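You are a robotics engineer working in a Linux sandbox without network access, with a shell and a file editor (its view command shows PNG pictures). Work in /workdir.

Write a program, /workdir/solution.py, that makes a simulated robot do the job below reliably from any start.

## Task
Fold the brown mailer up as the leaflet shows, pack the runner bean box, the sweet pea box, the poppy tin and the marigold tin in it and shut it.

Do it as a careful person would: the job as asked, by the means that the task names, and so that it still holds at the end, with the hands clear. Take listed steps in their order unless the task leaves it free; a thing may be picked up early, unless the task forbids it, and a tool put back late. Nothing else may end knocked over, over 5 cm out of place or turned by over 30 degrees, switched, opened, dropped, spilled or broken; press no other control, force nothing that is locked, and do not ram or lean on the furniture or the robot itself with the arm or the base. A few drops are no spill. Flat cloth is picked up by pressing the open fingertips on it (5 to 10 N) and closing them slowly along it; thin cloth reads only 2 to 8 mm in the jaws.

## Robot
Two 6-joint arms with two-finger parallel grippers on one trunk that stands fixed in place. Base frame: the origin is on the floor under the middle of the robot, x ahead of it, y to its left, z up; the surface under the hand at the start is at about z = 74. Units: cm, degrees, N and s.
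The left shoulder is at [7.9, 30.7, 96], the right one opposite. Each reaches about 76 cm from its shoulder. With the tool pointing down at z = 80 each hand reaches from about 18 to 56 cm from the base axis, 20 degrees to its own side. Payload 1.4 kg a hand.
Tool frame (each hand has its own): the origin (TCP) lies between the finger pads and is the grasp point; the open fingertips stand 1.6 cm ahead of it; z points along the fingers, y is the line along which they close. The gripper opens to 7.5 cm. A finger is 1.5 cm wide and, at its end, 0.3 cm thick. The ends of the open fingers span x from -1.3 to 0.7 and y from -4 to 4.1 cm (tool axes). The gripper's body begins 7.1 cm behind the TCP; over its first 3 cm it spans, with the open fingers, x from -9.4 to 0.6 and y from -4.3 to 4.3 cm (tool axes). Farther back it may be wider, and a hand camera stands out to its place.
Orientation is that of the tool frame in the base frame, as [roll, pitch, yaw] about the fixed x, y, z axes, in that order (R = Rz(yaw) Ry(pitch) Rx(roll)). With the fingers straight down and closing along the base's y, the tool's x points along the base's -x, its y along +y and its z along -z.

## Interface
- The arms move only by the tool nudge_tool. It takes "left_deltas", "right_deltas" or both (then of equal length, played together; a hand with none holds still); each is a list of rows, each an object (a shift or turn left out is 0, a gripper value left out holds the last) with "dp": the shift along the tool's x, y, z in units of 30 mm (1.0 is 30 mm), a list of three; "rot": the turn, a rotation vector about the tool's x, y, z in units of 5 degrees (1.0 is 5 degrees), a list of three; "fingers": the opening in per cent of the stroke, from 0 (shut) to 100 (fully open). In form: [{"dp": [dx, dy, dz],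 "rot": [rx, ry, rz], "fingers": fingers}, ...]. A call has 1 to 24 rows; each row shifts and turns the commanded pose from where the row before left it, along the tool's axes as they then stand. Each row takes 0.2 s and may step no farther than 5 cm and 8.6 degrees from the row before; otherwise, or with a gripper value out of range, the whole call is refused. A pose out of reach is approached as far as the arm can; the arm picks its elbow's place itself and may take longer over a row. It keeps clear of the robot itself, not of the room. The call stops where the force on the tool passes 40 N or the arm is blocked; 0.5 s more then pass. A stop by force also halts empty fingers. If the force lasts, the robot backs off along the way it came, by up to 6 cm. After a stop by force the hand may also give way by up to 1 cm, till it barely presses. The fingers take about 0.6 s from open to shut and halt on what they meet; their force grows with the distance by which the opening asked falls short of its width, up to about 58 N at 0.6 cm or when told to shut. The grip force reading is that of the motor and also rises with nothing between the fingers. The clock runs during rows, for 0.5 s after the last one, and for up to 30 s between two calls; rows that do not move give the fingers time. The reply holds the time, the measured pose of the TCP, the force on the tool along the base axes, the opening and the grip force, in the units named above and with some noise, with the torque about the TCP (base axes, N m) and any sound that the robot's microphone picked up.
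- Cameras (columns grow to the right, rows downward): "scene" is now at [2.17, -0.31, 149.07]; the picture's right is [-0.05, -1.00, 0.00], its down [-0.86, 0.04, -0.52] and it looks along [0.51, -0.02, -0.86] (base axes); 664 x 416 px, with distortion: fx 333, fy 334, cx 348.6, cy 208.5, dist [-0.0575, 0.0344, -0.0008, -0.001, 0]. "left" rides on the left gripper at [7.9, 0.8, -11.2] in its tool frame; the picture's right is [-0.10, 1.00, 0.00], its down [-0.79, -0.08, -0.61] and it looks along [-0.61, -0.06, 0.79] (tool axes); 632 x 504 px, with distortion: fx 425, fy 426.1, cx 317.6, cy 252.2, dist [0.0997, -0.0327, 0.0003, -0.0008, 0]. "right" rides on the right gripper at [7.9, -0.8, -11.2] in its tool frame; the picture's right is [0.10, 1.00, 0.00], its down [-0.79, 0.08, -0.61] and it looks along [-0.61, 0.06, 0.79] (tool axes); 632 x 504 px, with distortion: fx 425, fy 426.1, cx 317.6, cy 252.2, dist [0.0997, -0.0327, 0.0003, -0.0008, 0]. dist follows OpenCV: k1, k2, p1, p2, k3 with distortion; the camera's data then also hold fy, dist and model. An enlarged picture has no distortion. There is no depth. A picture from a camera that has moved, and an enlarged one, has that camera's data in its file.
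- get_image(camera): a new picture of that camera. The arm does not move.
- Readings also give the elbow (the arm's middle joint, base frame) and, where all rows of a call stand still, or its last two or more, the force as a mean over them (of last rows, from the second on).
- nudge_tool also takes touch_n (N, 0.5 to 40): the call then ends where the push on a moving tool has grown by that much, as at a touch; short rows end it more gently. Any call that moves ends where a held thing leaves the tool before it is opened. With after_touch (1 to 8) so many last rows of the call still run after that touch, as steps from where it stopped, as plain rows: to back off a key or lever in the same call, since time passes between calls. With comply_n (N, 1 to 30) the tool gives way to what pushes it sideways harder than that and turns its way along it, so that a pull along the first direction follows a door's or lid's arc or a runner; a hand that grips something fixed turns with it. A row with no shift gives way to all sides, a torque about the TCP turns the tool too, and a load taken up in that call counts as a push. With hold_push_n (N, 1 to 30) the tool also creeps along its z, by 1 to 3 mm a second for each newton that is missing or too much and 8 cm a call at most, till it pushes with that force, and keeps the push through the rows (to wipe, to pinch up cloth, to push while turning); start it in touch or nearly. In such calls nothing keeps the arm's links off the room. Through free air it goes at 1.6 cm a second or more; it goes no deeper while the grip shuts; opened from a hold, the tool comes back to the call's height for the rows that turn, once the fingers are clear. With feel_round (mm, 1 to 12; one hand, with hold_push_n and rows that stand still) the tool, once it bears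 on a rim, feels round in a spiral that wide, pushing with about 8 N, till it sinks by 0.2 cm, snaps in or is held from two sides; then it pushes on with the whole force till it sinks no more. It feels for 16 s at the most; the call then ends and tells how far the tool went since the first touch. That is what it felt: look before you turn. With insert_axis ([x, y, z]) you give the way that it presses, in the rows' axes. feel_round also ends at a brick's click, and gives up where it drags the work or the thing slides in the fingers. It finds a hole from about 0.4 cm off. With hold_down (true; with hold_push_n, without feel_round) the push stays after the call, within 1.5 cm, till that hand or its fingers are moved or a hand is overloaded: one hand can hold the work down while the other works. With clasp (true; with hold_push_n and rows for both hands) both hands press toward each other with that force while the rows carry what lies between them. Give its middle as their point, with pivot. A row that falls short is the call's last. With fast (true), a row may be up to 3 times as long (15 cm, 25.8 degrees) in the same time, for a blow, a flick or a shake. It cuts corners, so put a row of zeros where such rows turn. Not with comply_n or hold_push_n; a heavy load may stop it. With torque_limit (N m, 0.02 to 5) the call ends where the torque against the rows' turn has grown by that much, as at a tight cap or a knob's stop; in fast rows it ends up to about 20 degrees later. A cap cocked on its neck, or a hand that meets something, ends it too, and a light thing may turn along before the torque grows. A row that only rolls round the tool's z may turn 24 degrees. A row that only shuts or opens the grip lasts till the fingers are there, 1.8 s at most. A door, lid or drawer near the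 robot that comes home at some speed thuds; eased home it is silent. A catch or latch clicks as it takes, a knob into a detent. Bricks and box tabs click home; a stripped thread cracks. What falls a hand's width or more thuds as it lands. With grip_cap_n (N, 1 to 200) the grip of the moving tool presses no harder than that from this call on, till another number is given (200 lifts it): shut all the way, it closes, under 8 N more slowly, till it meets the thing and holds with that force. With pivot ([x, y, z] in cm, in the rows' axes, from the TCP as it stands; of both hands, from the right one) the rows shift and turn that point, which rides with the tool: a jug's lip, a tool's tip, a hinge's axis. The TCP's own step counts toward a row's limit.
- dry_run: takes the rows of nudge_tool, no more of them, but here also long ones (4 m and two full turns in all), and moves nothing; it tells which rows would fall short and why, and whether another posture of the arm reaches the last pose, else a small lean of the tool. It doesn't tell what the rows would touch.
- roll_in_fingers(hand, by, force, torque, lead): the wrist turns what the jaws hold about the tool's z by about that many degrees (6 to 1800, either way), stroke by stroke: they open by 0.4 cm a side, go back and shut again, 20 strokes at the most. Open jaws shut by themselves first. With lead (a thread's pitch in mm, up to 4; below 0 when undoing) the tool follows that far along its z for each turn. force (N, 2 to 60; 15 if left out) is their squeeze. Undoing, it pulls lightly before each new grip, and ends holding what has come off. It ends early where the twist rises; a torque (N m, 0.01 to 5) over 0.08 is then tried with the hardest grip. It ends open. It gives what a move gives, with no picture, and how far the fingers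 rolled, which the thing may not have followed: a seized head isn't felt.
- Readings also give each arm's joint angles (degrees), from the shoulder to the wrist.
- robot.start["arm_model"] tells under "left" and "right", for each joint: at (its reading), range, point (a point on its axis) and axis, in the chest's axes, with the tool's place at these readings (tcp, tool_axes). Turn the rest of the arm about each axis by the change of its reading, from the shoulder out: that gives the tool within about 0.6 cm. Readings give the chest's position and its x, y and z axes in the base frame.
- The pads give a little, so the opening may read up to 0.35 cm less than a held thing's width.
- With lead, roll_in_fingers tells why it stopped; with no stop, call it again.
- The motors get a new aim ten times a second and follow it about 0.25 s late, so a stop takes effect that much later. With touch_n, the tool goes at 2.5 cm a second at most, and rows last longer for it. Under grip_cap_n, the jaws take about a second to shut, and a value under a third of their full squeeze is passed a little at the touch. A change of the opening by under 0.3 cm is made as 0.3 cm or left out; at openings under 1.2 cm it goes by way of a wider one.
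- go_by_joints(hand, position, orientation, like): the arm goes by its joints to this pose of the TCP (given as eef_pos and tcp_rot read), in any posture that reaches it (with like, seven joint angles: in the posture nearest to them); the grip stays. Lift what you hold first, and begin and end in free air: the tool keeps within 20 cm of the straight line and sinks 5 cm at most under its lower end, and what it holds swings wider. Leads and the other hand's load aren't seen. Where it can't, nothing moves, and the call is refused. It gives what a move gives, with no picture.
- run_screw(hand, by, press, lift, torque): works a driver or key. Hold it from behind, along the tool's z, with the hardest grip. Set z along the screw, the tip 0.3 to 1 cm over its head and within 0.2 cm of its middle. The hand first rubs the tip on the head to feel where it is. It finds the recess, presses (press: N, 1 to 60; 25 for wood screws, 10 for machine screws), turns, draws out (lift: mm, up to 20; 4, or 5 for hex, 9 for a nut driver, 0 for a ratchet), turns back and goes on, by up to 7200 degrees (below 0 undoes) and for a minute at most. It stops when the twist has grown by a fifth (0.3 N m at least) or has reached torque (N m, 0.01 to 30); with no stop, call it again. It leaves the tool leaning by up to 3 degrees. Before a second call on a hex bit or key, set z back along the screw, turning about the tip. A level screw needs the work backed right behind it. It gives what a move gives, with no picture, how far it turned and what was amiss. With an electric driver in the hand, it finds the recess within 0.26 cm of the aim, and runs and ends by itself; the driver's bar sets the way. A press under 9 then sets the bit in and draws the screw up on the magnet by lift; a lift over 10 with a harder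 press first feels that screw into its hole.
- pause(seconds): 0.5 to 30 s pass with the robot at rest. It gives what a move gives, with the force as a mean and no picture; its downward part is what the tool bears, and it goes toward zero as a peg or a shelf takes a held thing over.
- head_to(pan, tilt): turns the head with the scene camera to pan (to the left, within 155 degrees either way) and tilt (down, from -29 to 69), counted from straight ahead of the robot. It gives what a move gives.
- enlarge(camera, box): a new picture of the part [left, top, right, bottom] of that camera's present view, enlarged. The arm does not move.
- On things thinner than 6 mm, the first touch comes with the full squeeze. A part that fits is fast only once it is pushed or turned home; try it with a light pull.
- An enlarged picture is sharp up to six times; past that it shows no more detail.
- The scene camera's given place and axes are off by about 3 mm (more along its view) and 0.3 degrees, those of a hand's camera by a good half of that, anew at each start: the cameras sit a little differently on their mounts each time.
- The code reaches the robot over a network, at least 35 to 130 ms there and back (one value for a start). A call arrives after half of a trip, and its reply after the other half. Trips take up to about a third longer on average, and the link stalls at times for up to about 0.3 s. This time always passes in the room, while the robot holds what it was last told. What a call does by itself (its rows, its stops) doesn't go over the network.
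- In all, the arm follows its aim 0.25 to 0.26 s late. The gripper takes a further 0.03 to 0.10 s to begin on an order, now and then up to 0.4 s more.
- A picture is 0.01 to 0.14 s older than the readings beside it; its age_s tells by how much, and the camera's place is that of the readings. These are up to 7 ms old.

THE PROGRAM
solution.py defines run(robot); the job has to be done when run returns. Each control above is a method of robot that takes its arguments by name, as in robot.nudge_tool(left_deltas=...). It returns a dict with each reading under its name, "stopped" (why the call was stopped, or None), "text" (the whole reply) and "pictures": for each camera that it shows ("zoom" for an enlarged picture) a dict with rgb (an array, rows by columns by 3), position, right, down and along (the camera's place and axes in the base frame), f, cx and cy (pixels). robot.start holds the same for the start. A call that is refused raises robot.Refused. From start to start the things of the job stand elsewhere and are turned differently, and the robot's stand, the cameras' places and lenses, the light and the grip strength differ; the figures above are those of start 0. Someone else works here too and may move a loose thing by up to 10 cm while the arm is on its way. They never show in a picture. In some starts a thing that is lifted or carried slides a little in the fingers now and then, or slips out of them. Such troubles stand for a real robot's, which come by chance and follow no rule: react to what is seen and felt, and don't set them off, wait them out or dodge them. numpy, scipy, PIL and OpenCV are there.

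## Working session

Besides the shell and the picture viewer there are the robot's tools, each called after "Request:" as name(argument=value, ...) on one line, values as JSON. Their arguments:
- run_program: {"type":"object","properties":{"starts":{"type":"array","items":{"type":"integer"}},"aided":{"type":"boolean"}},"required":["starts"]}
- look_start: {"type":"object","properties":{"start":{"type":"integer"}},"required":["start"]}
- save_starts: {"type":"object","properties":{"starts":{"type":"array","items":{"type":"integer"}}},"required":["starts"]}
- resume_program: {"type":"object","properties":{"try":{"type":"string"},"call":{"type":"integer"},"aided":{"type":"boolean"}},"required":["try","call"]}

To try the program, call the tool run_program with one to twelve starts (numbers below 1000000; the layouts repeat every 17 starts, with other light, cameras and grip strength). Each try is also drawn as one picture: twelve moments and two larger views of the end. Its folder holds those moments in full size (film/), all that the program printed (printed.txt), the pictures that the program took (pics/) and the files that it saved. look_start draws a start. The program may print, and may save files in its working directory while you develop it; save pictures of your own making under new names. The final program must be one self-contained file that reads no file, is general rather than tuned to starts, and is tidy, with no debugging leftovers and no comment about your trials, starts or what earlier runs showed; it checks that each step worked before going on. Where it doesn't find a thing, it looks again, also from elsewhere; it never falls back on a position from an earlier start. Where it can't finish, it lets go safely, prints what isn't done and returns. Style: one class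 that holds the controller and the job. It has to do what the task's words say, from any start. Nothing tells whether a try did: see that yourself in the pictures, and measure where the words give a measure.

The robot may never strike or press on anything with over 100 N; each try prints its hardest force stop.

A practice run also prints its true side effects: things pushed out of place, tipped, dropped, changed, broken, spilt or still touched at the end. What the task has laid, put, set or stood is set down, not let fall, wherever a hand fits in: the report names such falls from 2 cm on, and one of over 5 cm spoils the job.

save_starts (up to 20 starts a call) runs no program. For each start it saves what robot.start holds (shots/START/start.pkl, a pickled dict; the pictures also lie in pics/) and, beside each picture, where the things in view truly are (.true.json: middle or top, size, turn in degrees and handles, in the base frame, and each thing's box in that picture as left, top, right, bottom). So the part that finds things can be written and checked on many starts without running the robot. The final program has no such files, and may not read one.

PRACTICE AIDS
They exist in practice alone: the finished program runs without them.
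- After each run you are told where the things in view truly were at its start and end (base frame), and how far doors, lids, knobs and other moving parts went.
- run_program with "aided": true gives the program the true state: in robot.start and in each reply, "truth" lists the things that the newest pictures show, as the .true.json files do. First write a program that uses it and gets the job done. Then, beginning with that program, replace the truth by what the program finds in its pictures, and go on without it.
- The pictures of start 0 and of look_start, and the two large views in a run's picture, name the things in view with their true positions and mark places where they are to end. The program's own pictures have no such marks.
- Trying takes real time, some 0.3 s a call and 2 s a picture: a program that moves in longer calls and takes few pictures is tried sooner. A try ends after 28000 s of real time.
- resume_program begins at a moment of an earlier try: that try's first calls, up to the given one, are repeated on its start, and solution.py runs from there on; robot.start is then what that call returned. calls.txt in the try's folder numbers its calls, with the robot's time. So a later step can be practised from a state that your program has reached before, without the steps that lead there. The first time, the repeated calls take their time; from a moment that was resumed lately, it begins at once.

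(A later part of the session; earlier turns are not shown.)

```bash
cd /workdir; ls; ls src dev; wc -l src/*
```

```text
__pycache__
ck
dev
geo.py
pics
runs
shots
solution.py
src
start0
dev:
b.sh
blank.py
cal12.pkl
cal3.pkl
cal8.pkl
e1.py
e10.py
e11.py
e12.py
e13.py
e14.py
e15.py
e16.py
e17.py
e18.py
e19.py
e2.py
e20.py
e21.py
e22.py
e23.py
e24.py
e25.py
e26.py
e27.py
e28.py
e29.py
e3.py
e30.py
e4.py
e5.py
e6.py
e7.py
e8.py
e9.py
g1.py
kin.py
lib.py
lib0.py
mk.sh
rect.py
rect1.py
s1.py
s2.py
s3.py
sheet.py
sim.py
top.py
vis.py
x0.py
x1.py

src:
a_head.py
b_motion.py
c_vision.py
e_fold.py
g_lid.py
z_dev.py
  177 src/a_head.py
  247 src/b_motion.py
  199 src/c_vision.py
  234 src/e_fold.py
  100 src/g_lid.py
   55 src/z_dev.py
 1012 total
```

```bash
cd /workdir; cat src/a_head.py src/b_motion.py
```

```text
"""Fold a roll-end mailer, pack four seed packs in it and shut it.

Lengths are in cm and angles in degrees. The mailer's own axes are u (along its
length), v (from the front wall to the lid) and w (up from the table).
"""
import re
from collections import namedtuple
from itertools import product

import cv2
import numpy as np
from scipy.ndimage import map_coordinates
from scipy.optimize import least_squares
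from scipy.spatial.transform import Rotation

X, Y, Z = np.eye(3)
DOWN = np.diag([-1.0, 1.0, -1.0])
HANDS = ("left", "right")
SIDE = {"left": -1, "right": 1}  # sign of u on each hand's side of the mailer
TABLE = 74.0
CARD = 0.28

TIP = np.array([-0.25, 0.0, 1.6])  # end of the shut fingers, in tool axes
JOINTS = [0, 1, 3, 4, 5, 6]
LINK_MASS = np.array([0.6, 1.45, 1.0, 0.45, 0.35, 1.0])
# Errors of an arm: joint zeros, mount, camera seat and sag per N m.
ERROR_MEAN = np.r_[np.zeros(18), 0.05, 0.03, 0.2, 0.35]
ERROR_SPREAD = np.r_[0.7, 0.7, 0.7, 3, 3, 3, [0.8] * 6, [0.17] * 6, 0.02, 0.03, 0.07, 0.15]
WRIST_PLAY = np.array([0, 0, 0, 0.15, 0.1, 0])
WRIST_BEND = 82
STIFFNESS = np.array([70, 70, 70, 11, 9, 8])  # of the joints, N m per radian

HALF_BLANK = [
    (0, -10.38), (0.55, -10.53), (0.95, -10.92), (1.1, -11.45), (9.82, -11.45), (9.82, -11.27),
    (12.53, -11.05), (15, -9.66), (15, -6.35), (14.62, -5.96), (15.92, -5.82), (15.92, -5.4),
    (22.16, -5.08), (22.16, 5.08), (15.92, 5.4), (15.92, 5.82), (14.62, 5.96), (15, 6.38),
    (15, 9.73), (12.53, 11.09), (9.82, 11.27), (9.82, 11.5), (8.98, 11.5), (8.98, 11.7),
    (9.98, 11.92), (10.97, 12.48), (11.97, 13.47), (12.96, 14.85), (13.82, 16.39), (13.82, 20.1),
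    (8.98, 21.8), (8.98, 22.49), (8.47, 22.49), (8.47, 25.5), (8.2, 26.5), (7.25, 27.4),
    (6.25, 27.68), (0, 27.68)]
OUTLINE = np.array(HALF_BLANK + [(-u, v) for u, v in HALF_BLANK[-2:0:-1]])
SLOTS = [np.array([(9.2, 1.78), (9.2, 4.16), (9.65, 4.16), (9.65, 1.78)])[::a * b] * (a, b)
         for a in (1, -1) for b in (1, -1)]
TABLE_HUE = np.array([-0.24, 0.22])  # log(R/G), log(G/B)

# Each panel's parent, a point on its crease, the way that it extends from there, and its
# corners in the flat blank. Of those in the middle only the half at +u is listed.
MIDDLE_PANELS = {
    "floor": (None, None, None, [(10.08, -5.65), (10.08, 5.65)]),
    "front": ("floor", (0, -5.65), (0, -1), [(9.82, -11.45), (9.82, -5.65)]),
    "back": ("floor", (0, 5.65), (0, 1), [(9.82, 5.65), (9.82, 11.46)]),
    "lid": ("back", (0, 11.46), (0, 1), [(8.98, 11.46), (8.98, 22.46)]),
    "flap": ("lid", (0, 22.46), (0, 1),
             [(8.47, 22.46), (8.47, 25.5), (8.2, 26.5), (7.25, 27.4), (6.25, 27.68)])}
SIDE_PANELS = {
    "front ear": ("front", (9.75, 0), (1, 0), [(9.75, -11.27), (12.53, -11.05), (15, -9.66),
                                              (15, -6.35), (14.62, -5.96), (9.75, -5.96)]),
    "back ear": ("back", (9.75, 0), (1, 0), [(9.75, 5.96), (14.62, 5.96), (15, 6.38),
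                                            (15, 9.73), (12.53, 11.09), (9.75, 11.27)]),
    "wing": ("lid", (8.95, 0), (1, 0), [(8.95, 11.7), (9.98, 11.92), (10.97, 12.48), (11.97, 13.47),
                                       (12.96, 14.85), (13.82, 16.39), (13.82, 20.1), (8.95, 21.8)]),
    "outer": ("floor", (10.08, 0), (1, 0), [(10.08, -5.82), (15.9, -5.82), (15.9, 5.82), (10.08, 5.82)]),
    "top": ("outer", (15.9, 0), (1, 0), [(15.9, -5.4), (16.57, -5.37), (16.57, 5.37), (15.9, 5.4)]),
    "inner": ("top", (16.57, 0), (1, 0), [(16.57, -5.37), (22.16, -5.08), (22.16, 5.08), (16.57, 5.37)])}
Panel = namedtuple("Panel", "parent crease way corners")
PANELS = {name: Panel(parent, crease, way, np.array(half + [(-u, v) for u, v in half[::-1]]))
          for name, (parent, crease, way, half) in MIDDLE_PANELS.items()}
PANELS.update({
    f"{hand} {name}": Panel(parent if parent in MIDDLE_PANELS else f"{hand} {parent}",
                            (side * crease[0], 0), (side, 0), np.array(corners[::side]) * (side, 1))
    for hand, side in SIDE.items() for name, (parent, crease, _, corners) in SIDE_PANELS.items()})

# Where the fingertips are to be, how far open, and the force (N) that they are to exert.
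Waypoint = namedtuple("Waypoint", "tip axes opening push", defaults=(None, None, np.zeros(3)))


class Unfinished(Exception):
    """A step of the job could not be done."""


def vec(*values):
    return np.array(values, float)


def unit(v):
    return np.asarray(v, float) / np.linalg.norm(v)


def sin(degrees):
    return np.sin(np.radians(degrees))


def cos(degrees):
    return np.cos(np.radians(degrees))


def wrap(degrees, period=360):
    return (degrees + period / 2) % period - period / 2


def turn(axis, degrees=1.0):
    """Rotation matrix about a unit axis, or for a rotation vector in degrees."""
    return cv2.Rodrigues(np.radians(np.asarray(axis, float) * degrees))[0]


def turn_of(matrix):
    """Rotation vector, in degrees."""
    return Rotation.from_matrix(matrix).as_rotvec(degrees=True)


def frame(z, x):
    """Tool axes with the fingers along z and the camera's side toward x."""
    z = unit(z)
    x = unit(x - np.dot(x, z) * z)
    return np.column_stack([x, np.cross(z, x), z])


def folded(angles):
    """For each panel, the rotation and shift that take it from the flat blank to its place."""
    poses = {"floor": (np.eye(3), CARD / 2 * Z)}
    for name, (parent, crease, way, _) in PANELS.items():
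        if parent:
            rotation, shift = poses[parent]
            bent = rotation @ turn((way[1], -way[0], 0), angles.get(name, 0))
            poses[name] = bent, shift + (rotation - bent)[:, :2] @ crease
    return poses


def camera_pose(picture):
    return picture["position"], np.column_stack([picture[k] for k in ("right", "down", "along")])


def posed(picture, position, axes):
    return dict(picture, position=position, right=axes[:, 0], down=axes[:, 1], along=axes[:, 2])


def project(picture, points):
    """Pixels of points; those far outside the view come out negative."""
    d = np.asarray(points, float) - picture["position"]
    depth = d @ picture["along"]
    ahead = depth > 0.55 * np.linalg.norm(d, axis=-1)
    depth = np.where(ahead, depth, 1.0)
    x, y = d @ picture["right"] / depth, d @ picture["down"] / depth
    if "dist" in picture:
        k1, k2, p1, p2, k3 = picture["dist"]
        r2 = x * x + y * y
        gain = 1 + r2 * (k1 + r2 * (k2 + r2 * k3))
        x, y = (x * gain + 2 * p1 * x * y + p2 * (r2 + 2 * x * x),
                y * gain + 2 * p2 * x * y + p1 * (r2 + 2 * y * y))
    pixels = np.stack([picture["f"] * x + picture["cx"],
                       picture.get("fy", picture["f"]) * y + picture["cy"]], -1)
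    return np.where(ahead[..., None], pixels, -99.0)


def in_view(picture, pixels, border=0):
    height, width = picture["rgb"].shape[:2]
    return np.all((pixels > border) & (pixels < vec(width, height) - 1 - border), axis=-1)


def sample(image, pixels):
    """Values of an image on a grid of pixels."""
    pixels = pixels.astype(np.float32)
    return cv2.remap(image.astype(np.float32), pixels[..., 0], pixels[..., 1], cv2.INTER_LINEAR)


def along_edges(polygon, gap=0.4):
    """Points along a counter-clockwise polygon, and the outward normals there."""
    points, normals = [], []
    for a, b in zip(polygon, np.roll(polygon, -1, 0)):
        length = np.linalg.norm(b - a)
        count = int(length / gap + 0.2)
        for k in range(count):
            points.append(a + (b - a) * (k + 0.5) / count)
            normals.append(vec(b[1] - a[1], a[0] - b[0]) / length)
    return np.array(points), np.array(normals)


class MailerJob:
    """The controller of the two arms, and the job."""

    def __init__(self, robot):
        self.robot = robot
        self.reply = robot.start
        self.chain, self.camera_seat = {}, {}
        for hand in HANDS:
            model = robot.start["arm_model"][hand]
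            chest = np.array(robot.start["chest position"])
            self.chain[hand] = dict(
                at=np.array(model["at"])[JOINTS], range=np.array(model["range"])[JOINTS],
                point=np.array(model["point"])[JOINTS] + chest,
                axis=np.array([unit(model["axis"][j]) for j in JOINTS]),
                tcp=model["tcp"] + chest,
                axes=Rotation.from_matrix(np.transpose(model["tool_axes"])).as_matrix())
            tcp, axes = self.reading(hand)
            position, view = camera_pose(robot.start["pictures"][hand])
            self.camera_seat[hand] = axes.T @ (position - tcp), axes.T @ view
        self.lens = {hand: robot.start["pictures"][hand] for hand in HANDS}
        self.errors = {hand: ERROR_MEAN.copy() for hand in HANDS}
        self.command = {hand: self.reading(hand) for hand in HANDS}
        self.aim = {hand: Waypoint(*self.tip(hand)) for hand in HANDS}
        self.astray = False  # whether a cut move has left the commanded poses unknown
        self.clicks = 0
        self.scene_fix = np.zeros(3), np.eye(3)
        self.origin, self.axes, self.angles = None, None, {}

    # ----- Kinematics -----

    def forward(self, hand, angles):
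        """TCP, tool axes, and the joints' points and axes, by the nominal model."""
        chain = self.chain[hand]
        rotation, shift = np.eye(3), np.zeros(3)
        points, axes = [], []
        for point, axis, angle in zip(chain["point"], chain["axis"], angles - chain["at"]):
            points.append(rotation @ point + shift)
            axes.append(rotation @ axis)
            rotation = rotation @ turn(axis, angle)
            shift = points[-1] - rotation @ point
        return (rotation @ chain["tcp"] + shift, rotation @ chain["axes"],
                np.array(points), np.array(axes))

    def inverse(self, hand, tcp, axes, guess=None):
        """Joint angles for a pose, and by how many degrees they stay within their ranges."""
        chain = self.chain[hand]
        angles = vec(0, 40, 90, 30, 90, 0) if guess is None else np.array(guess, float)
        for _ in range(40):
            now, now_axes, points, joint_axes = self.forward(hand, angles)
            miss = np.r_[tcp - now, 15 * cv2.Rodrigues(axes @ now_axes.T)[0].ravel()]
            if np.linalg.norm(miss) < 0.01:
                low, high = chain["range"].T
                return angles, min(np.min(angles - low), np.min(high - angles))
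            jacobian = np.vstack([np.cross(joint_axes, now - points).T, 15 * joint_axes.T])
            step = np.degrees(np.linalg.solve(jacobian.T @ jacobian + 0.3 * np.eye(6),
                                              jacobian.T @ miss))
            angles = angles + step * min(1, 25 / np.abs(step).max())
            angles[2] = max(angles[2], 1)
        return angles, -10 * np.linalg.norm(miss)

    def gravity_torques(self, hand, angles):
        tcp, axes, points, joint_axes = self.forward(hand, angles)
        centres = np.vstack([points[0], (points[1:4] + points[2:5]) / 2,
                             tcp + axes @ (-4.4, 0, -16.6), tcp + axes @ (-4, 0, -8.5)])
        moments = [LINK_MASS[j:] @ (centres[j:] - points[j]) for j in range(6)]
        return 0.0981 * np.sum(np.cross(moments, -Z) * joint_axes, axis=1)

    def true_pose(self, hand, angles, errors=None, torques=None):
        """Where the TCP truly is at these joint readings."""
        errors = self.errors[hand] if errors is None else errors
        torques = self.gravity_torques(hand, angles) if torques is None else torques
        sag = np.r_[0, errors[18:], 0] * torques + WRIST_PLAY * np.tanh(torques / 0.05)
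        tcp, axes, points, _ = self.forward(hand, angles + errors[:6] + sag)
        mount = turn(errors[9:12])
        return points[0] + errors[6:9] + mount @ (tcp - points[0]), mount @ axes

    def true_camera(self, hand, tcp, axes, errors=None):
        errors = self.errors[hand] if errors is None else errors
        position, view = self.camera_seat[hand]
        return tcp + axes @ (position + errors[12:15]), axes @ turn(errors[15:18]) @ view

    def reading(self, hand):
        return (np.array(self.reply[hand + "_eef_pos"]),
                Rotation.from_euler("xyz", self.reply[hand + "_tcp_rot"], degrees=True).as_matrix())

    def joints(self, hand, pose=None):
        """Joint angles at a pose as it is read (the present one by default)."""
        guess = np.array(self.reply[hand + "_joint angles"])[JOINTS]
        return self.inverse(hand, *(pose or self.reading(hand)), guess)[0]

    def tip(self, hand, pose=None):
        """True place of the fingertips' middle, and the true tool axes."""
        tcp, axes = self.true_pose(hand, self.joints(hand, pose))
        return tcp + axes @ TIP, axes

    def jacobian(self, hand, angles):
        """How the tip moves with the joints, in m per radian."""
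        tcp, axes, points, joint_axes = self.forward(hand, angles)
        return np.cross(joint_axes, tcp + axes @ TIP - points).T / 100

    def order_for(self, hand, tip, axes, push, angles):
        """The pose to command so that the tip truly gets there and pushes with that force.

        Where the wrist would bend too far, the hand leans as much as it must.
        """
        for _ in range(6):
            read, read_axes, _, joint_axes = self.forward(hand, angles)
            tcp, true_axes = self.true_pose(hand, angles)
            order = tip - axes @ TIP + read - tcp, read_axes @ true_axes.T @ axes
            before, angles = angles, self.inverse(hand, *order, angles)[0]
            if angles[3] > WRIST_BEND + 1:
                axes = turn(joint_axes[3], 0.6 * (WRIST_BEND - angles[3])) @ axes
            elif np.abs(angles - before).max() < 1:
                break
        if push.any():
            give = np.degrees(push @ self.jacobian(hand, angles) / STIFFNESS)
            order = self.forward(hand, angles + give)[:2]
        return order, angles

    # ----- Motion -----

    def rows_through(self, ways, step, swing):
        """Cut the hands' waypoints into rows that they play together."""
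        rows = {hand: [] for hand in ways}
        last = {hand: self.aim[hand] for hand in ways}
        for k in range(max(len(way) for way in ways.values())):
            legs, count = {}, 1
            for hand, way in ways.items():
                start, goal = last[hand], Waypoint(*way[min(k, len(way) - 1)])
                last[hand] = goal = goal._replace(
                    tip=start.tip if goal.tip is None else np.array(goal.tip, float),
                    axes=start.axes if goal.axes is None else goal.axes)
                spin = turn_of(start.axes.T @ goal.axes)
                legs[hand] = start, goal, spin
                count = max(count, int(np.linalg.norm(goal.tip - start.tip) / step + 0.999),
                            int(np.linalg.norm(goal.push - start.push) / 3 + 0.999),
                            int(np.linalg.norm(spin) / swing + 0.999))
            for hand, (start, goal, spin) in legs.items():
                for part in np.arange(1, count + 1) / count:
                    opening = goal.opening
                    if opening is not None and start.opening is not None:
                        opening = start.opening + part * (opening - start.opening)
                    rows[hand].append(Waypoint(
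                        start.tip + part * (goal.tip - start.tip), start.axes @ turn(spin, part),
                        opening, start.push + part * (goal.push - start.push)))
        return rows

    def move(self, ways, step=4.0, swing=8.0, carrying=False, **options):
        """Play waypoints for one hand or both. False if the move was cut short.

        Card that snaps away from the fingers stops a call; unless carrying, the move goes on.
        """
        rows = self.rows_through(ways, step, swing)
        total = len(next(iter(rows.values())))
        for first in range(0, total, 24):
            deltas = {hand + "_deltas": self.deltas(hand, rows[hand][first:first + 24])
                      for hand in rows}
            self.reply = self.robot.nudge_tool(**deltas, **options)
            self.trace(deltas)
            text = self.reply["text"]
            self.clicks += "".join(re.findall("heard:.*", text)).count("click")
            if self.reply["stopped"] or "out of reach" in text:
                aims, self.astray = dict(self.aim), True
                for hand in HANDS:
                    self.command[hand] = self.reading(hand)
                    self.aim[hand] = Waypoint(*self.tip(hand))
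                slipped = re.search(r"row (\d+).*held thing left", text)
                if carrying or not slipped:
                    return False
                done = first + int(slipped[1]) - 1
                rest = {hand: rows[hand][done:] if hand in rows else [aims[hand]] for hand in HANDS}
                return self.move(rest, step, swing, **options)
        return True

    def go(self, ways, **options):
        """A move that has to run to its end."""
        if not self.move(ways, **options):
            raise Unfinished("a move was cut short")

    def deltas(self, hand, rows):
        """The rows as steps from the commanded pose."""
        angles, steps = self.joints(hand, self.command[hand]), []
        for row in rows:
            (last, last_axes), aim = self.command[hand], self.aim[hand]
            shift, spin = np.zeros(3), np.zeros(3)
            if not all(np.allclose(row[k], aim[k]) for k in (0, 1, 3)):
                (order, axes), angles = self.order_for(hand, row.tip, row.axes, row.push, angles)
                shift, spin = last_axes.T @ (order - last), turn_of(last_axes.T @ axes)
                shift *= min(1, 4.9 / max(np.linalg.norm(shift), 1e-9))
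                spin *= min(1, 8.5 / max(np.linalg.norm(spin), 1e-9))
            steps.append({"dp": (shift / 3).tolist(), "rot": (spin / 5).tolist()})
            if row.opening is not None:
                steps[-1]["fingers"] = float(np.clip(row.opening / 7.5 * 100, 0, 100))
            self.command[hand] = last + last_axes @ shift, last_axes @ turn(spin)
            self.aim[hand] = row if row.opening is not None else row._replace(opening=aim.opening)
        return steps

    def settle(self, goals, tolerance=0.1, tries=3):
        """Bring free tips to their goals in spite of the joints' friction."""
        for _ in range(tries):
            misses = {hand: goal - self.tip(hand)[0] for hand, goal in goals.items()}
            ways = {hand: [(self.aim[hand][0] + 0.8 * miss, None)]
                    for hand, miss in misses.items() if np.linalg.norm(miss) > tolerance}
            if not ways:
                return
            self.move(ways)

    def lag(self, hand):
        """How far the tip stays from its aim: the push that it gives, as by a spring."""
        return self.tip(hand)[0] - self.aim[hand][0]

    def gap(self, hand):
        return self.reply[hand + "_finger_gap"]

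    def way_to(self, hand, tip, axes, opening=None):
        """Waypoints that take a free hand to a pose by its joints, without sinking on the way."""
        start, first = self.aim[hand], self.joints(hand, self.command[hand])
        guess = self.inverse(hand, tip - axes @ TIP, axes)[0]
        last = self.order_for(hand, tip, axes, np.zeros(3), guess)[1]
        count = int(np.abs(last - first).max() / 14) + 1
        way = []
        for part in np.arange(1, count) / count:
            tcp, turned = self.true_pose(hand, first + part * (last - first))
            place = tcp + turned @ TIP
            place[2] = max(place[2], start.tip[2] + part * (tip[2] - start.tip[2]))
            way.append(Waypoint(place, turned, opening))
        return way + [Waypoint(tip, axes, opening)]

    def park(self, *hands):
        """Draw the hands up and take them out of the scene camera's view."""
        hands = hands or HANDS
        low = [hand for hand in hands if self.aim[hand].tip[2] < TABLE + 12]
        if low:
            self.move({hand: [(np.r_[self.aim[hand].tip[:2], TABLE + 13], None)] for hand in low})
        self.move({hand: self.way_to(hand, vec(26, -50 * SIDE[hand], 96), DOWN) for hand in hands})
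        if self.astray and hands == HANDS:
            for hand in HANDS:
                self.command[hand] = vec(26, -50 * SIDE[hand], 97), DOWN
                self.reply = self.robot.go_by_joints(
                    hand=hand, position=self.command[hand][0].tolist(), orientation=[180, 0, 180])
                self.aim[hand] = Waypoint(*self.tip(hand, self.command[hand]))
            self.astray = False

    def at(self, u, v, w=0.0):
        """A point given in the mailer's axes."""
        return self.origin + self.axes @ vec(u, v, w)
```

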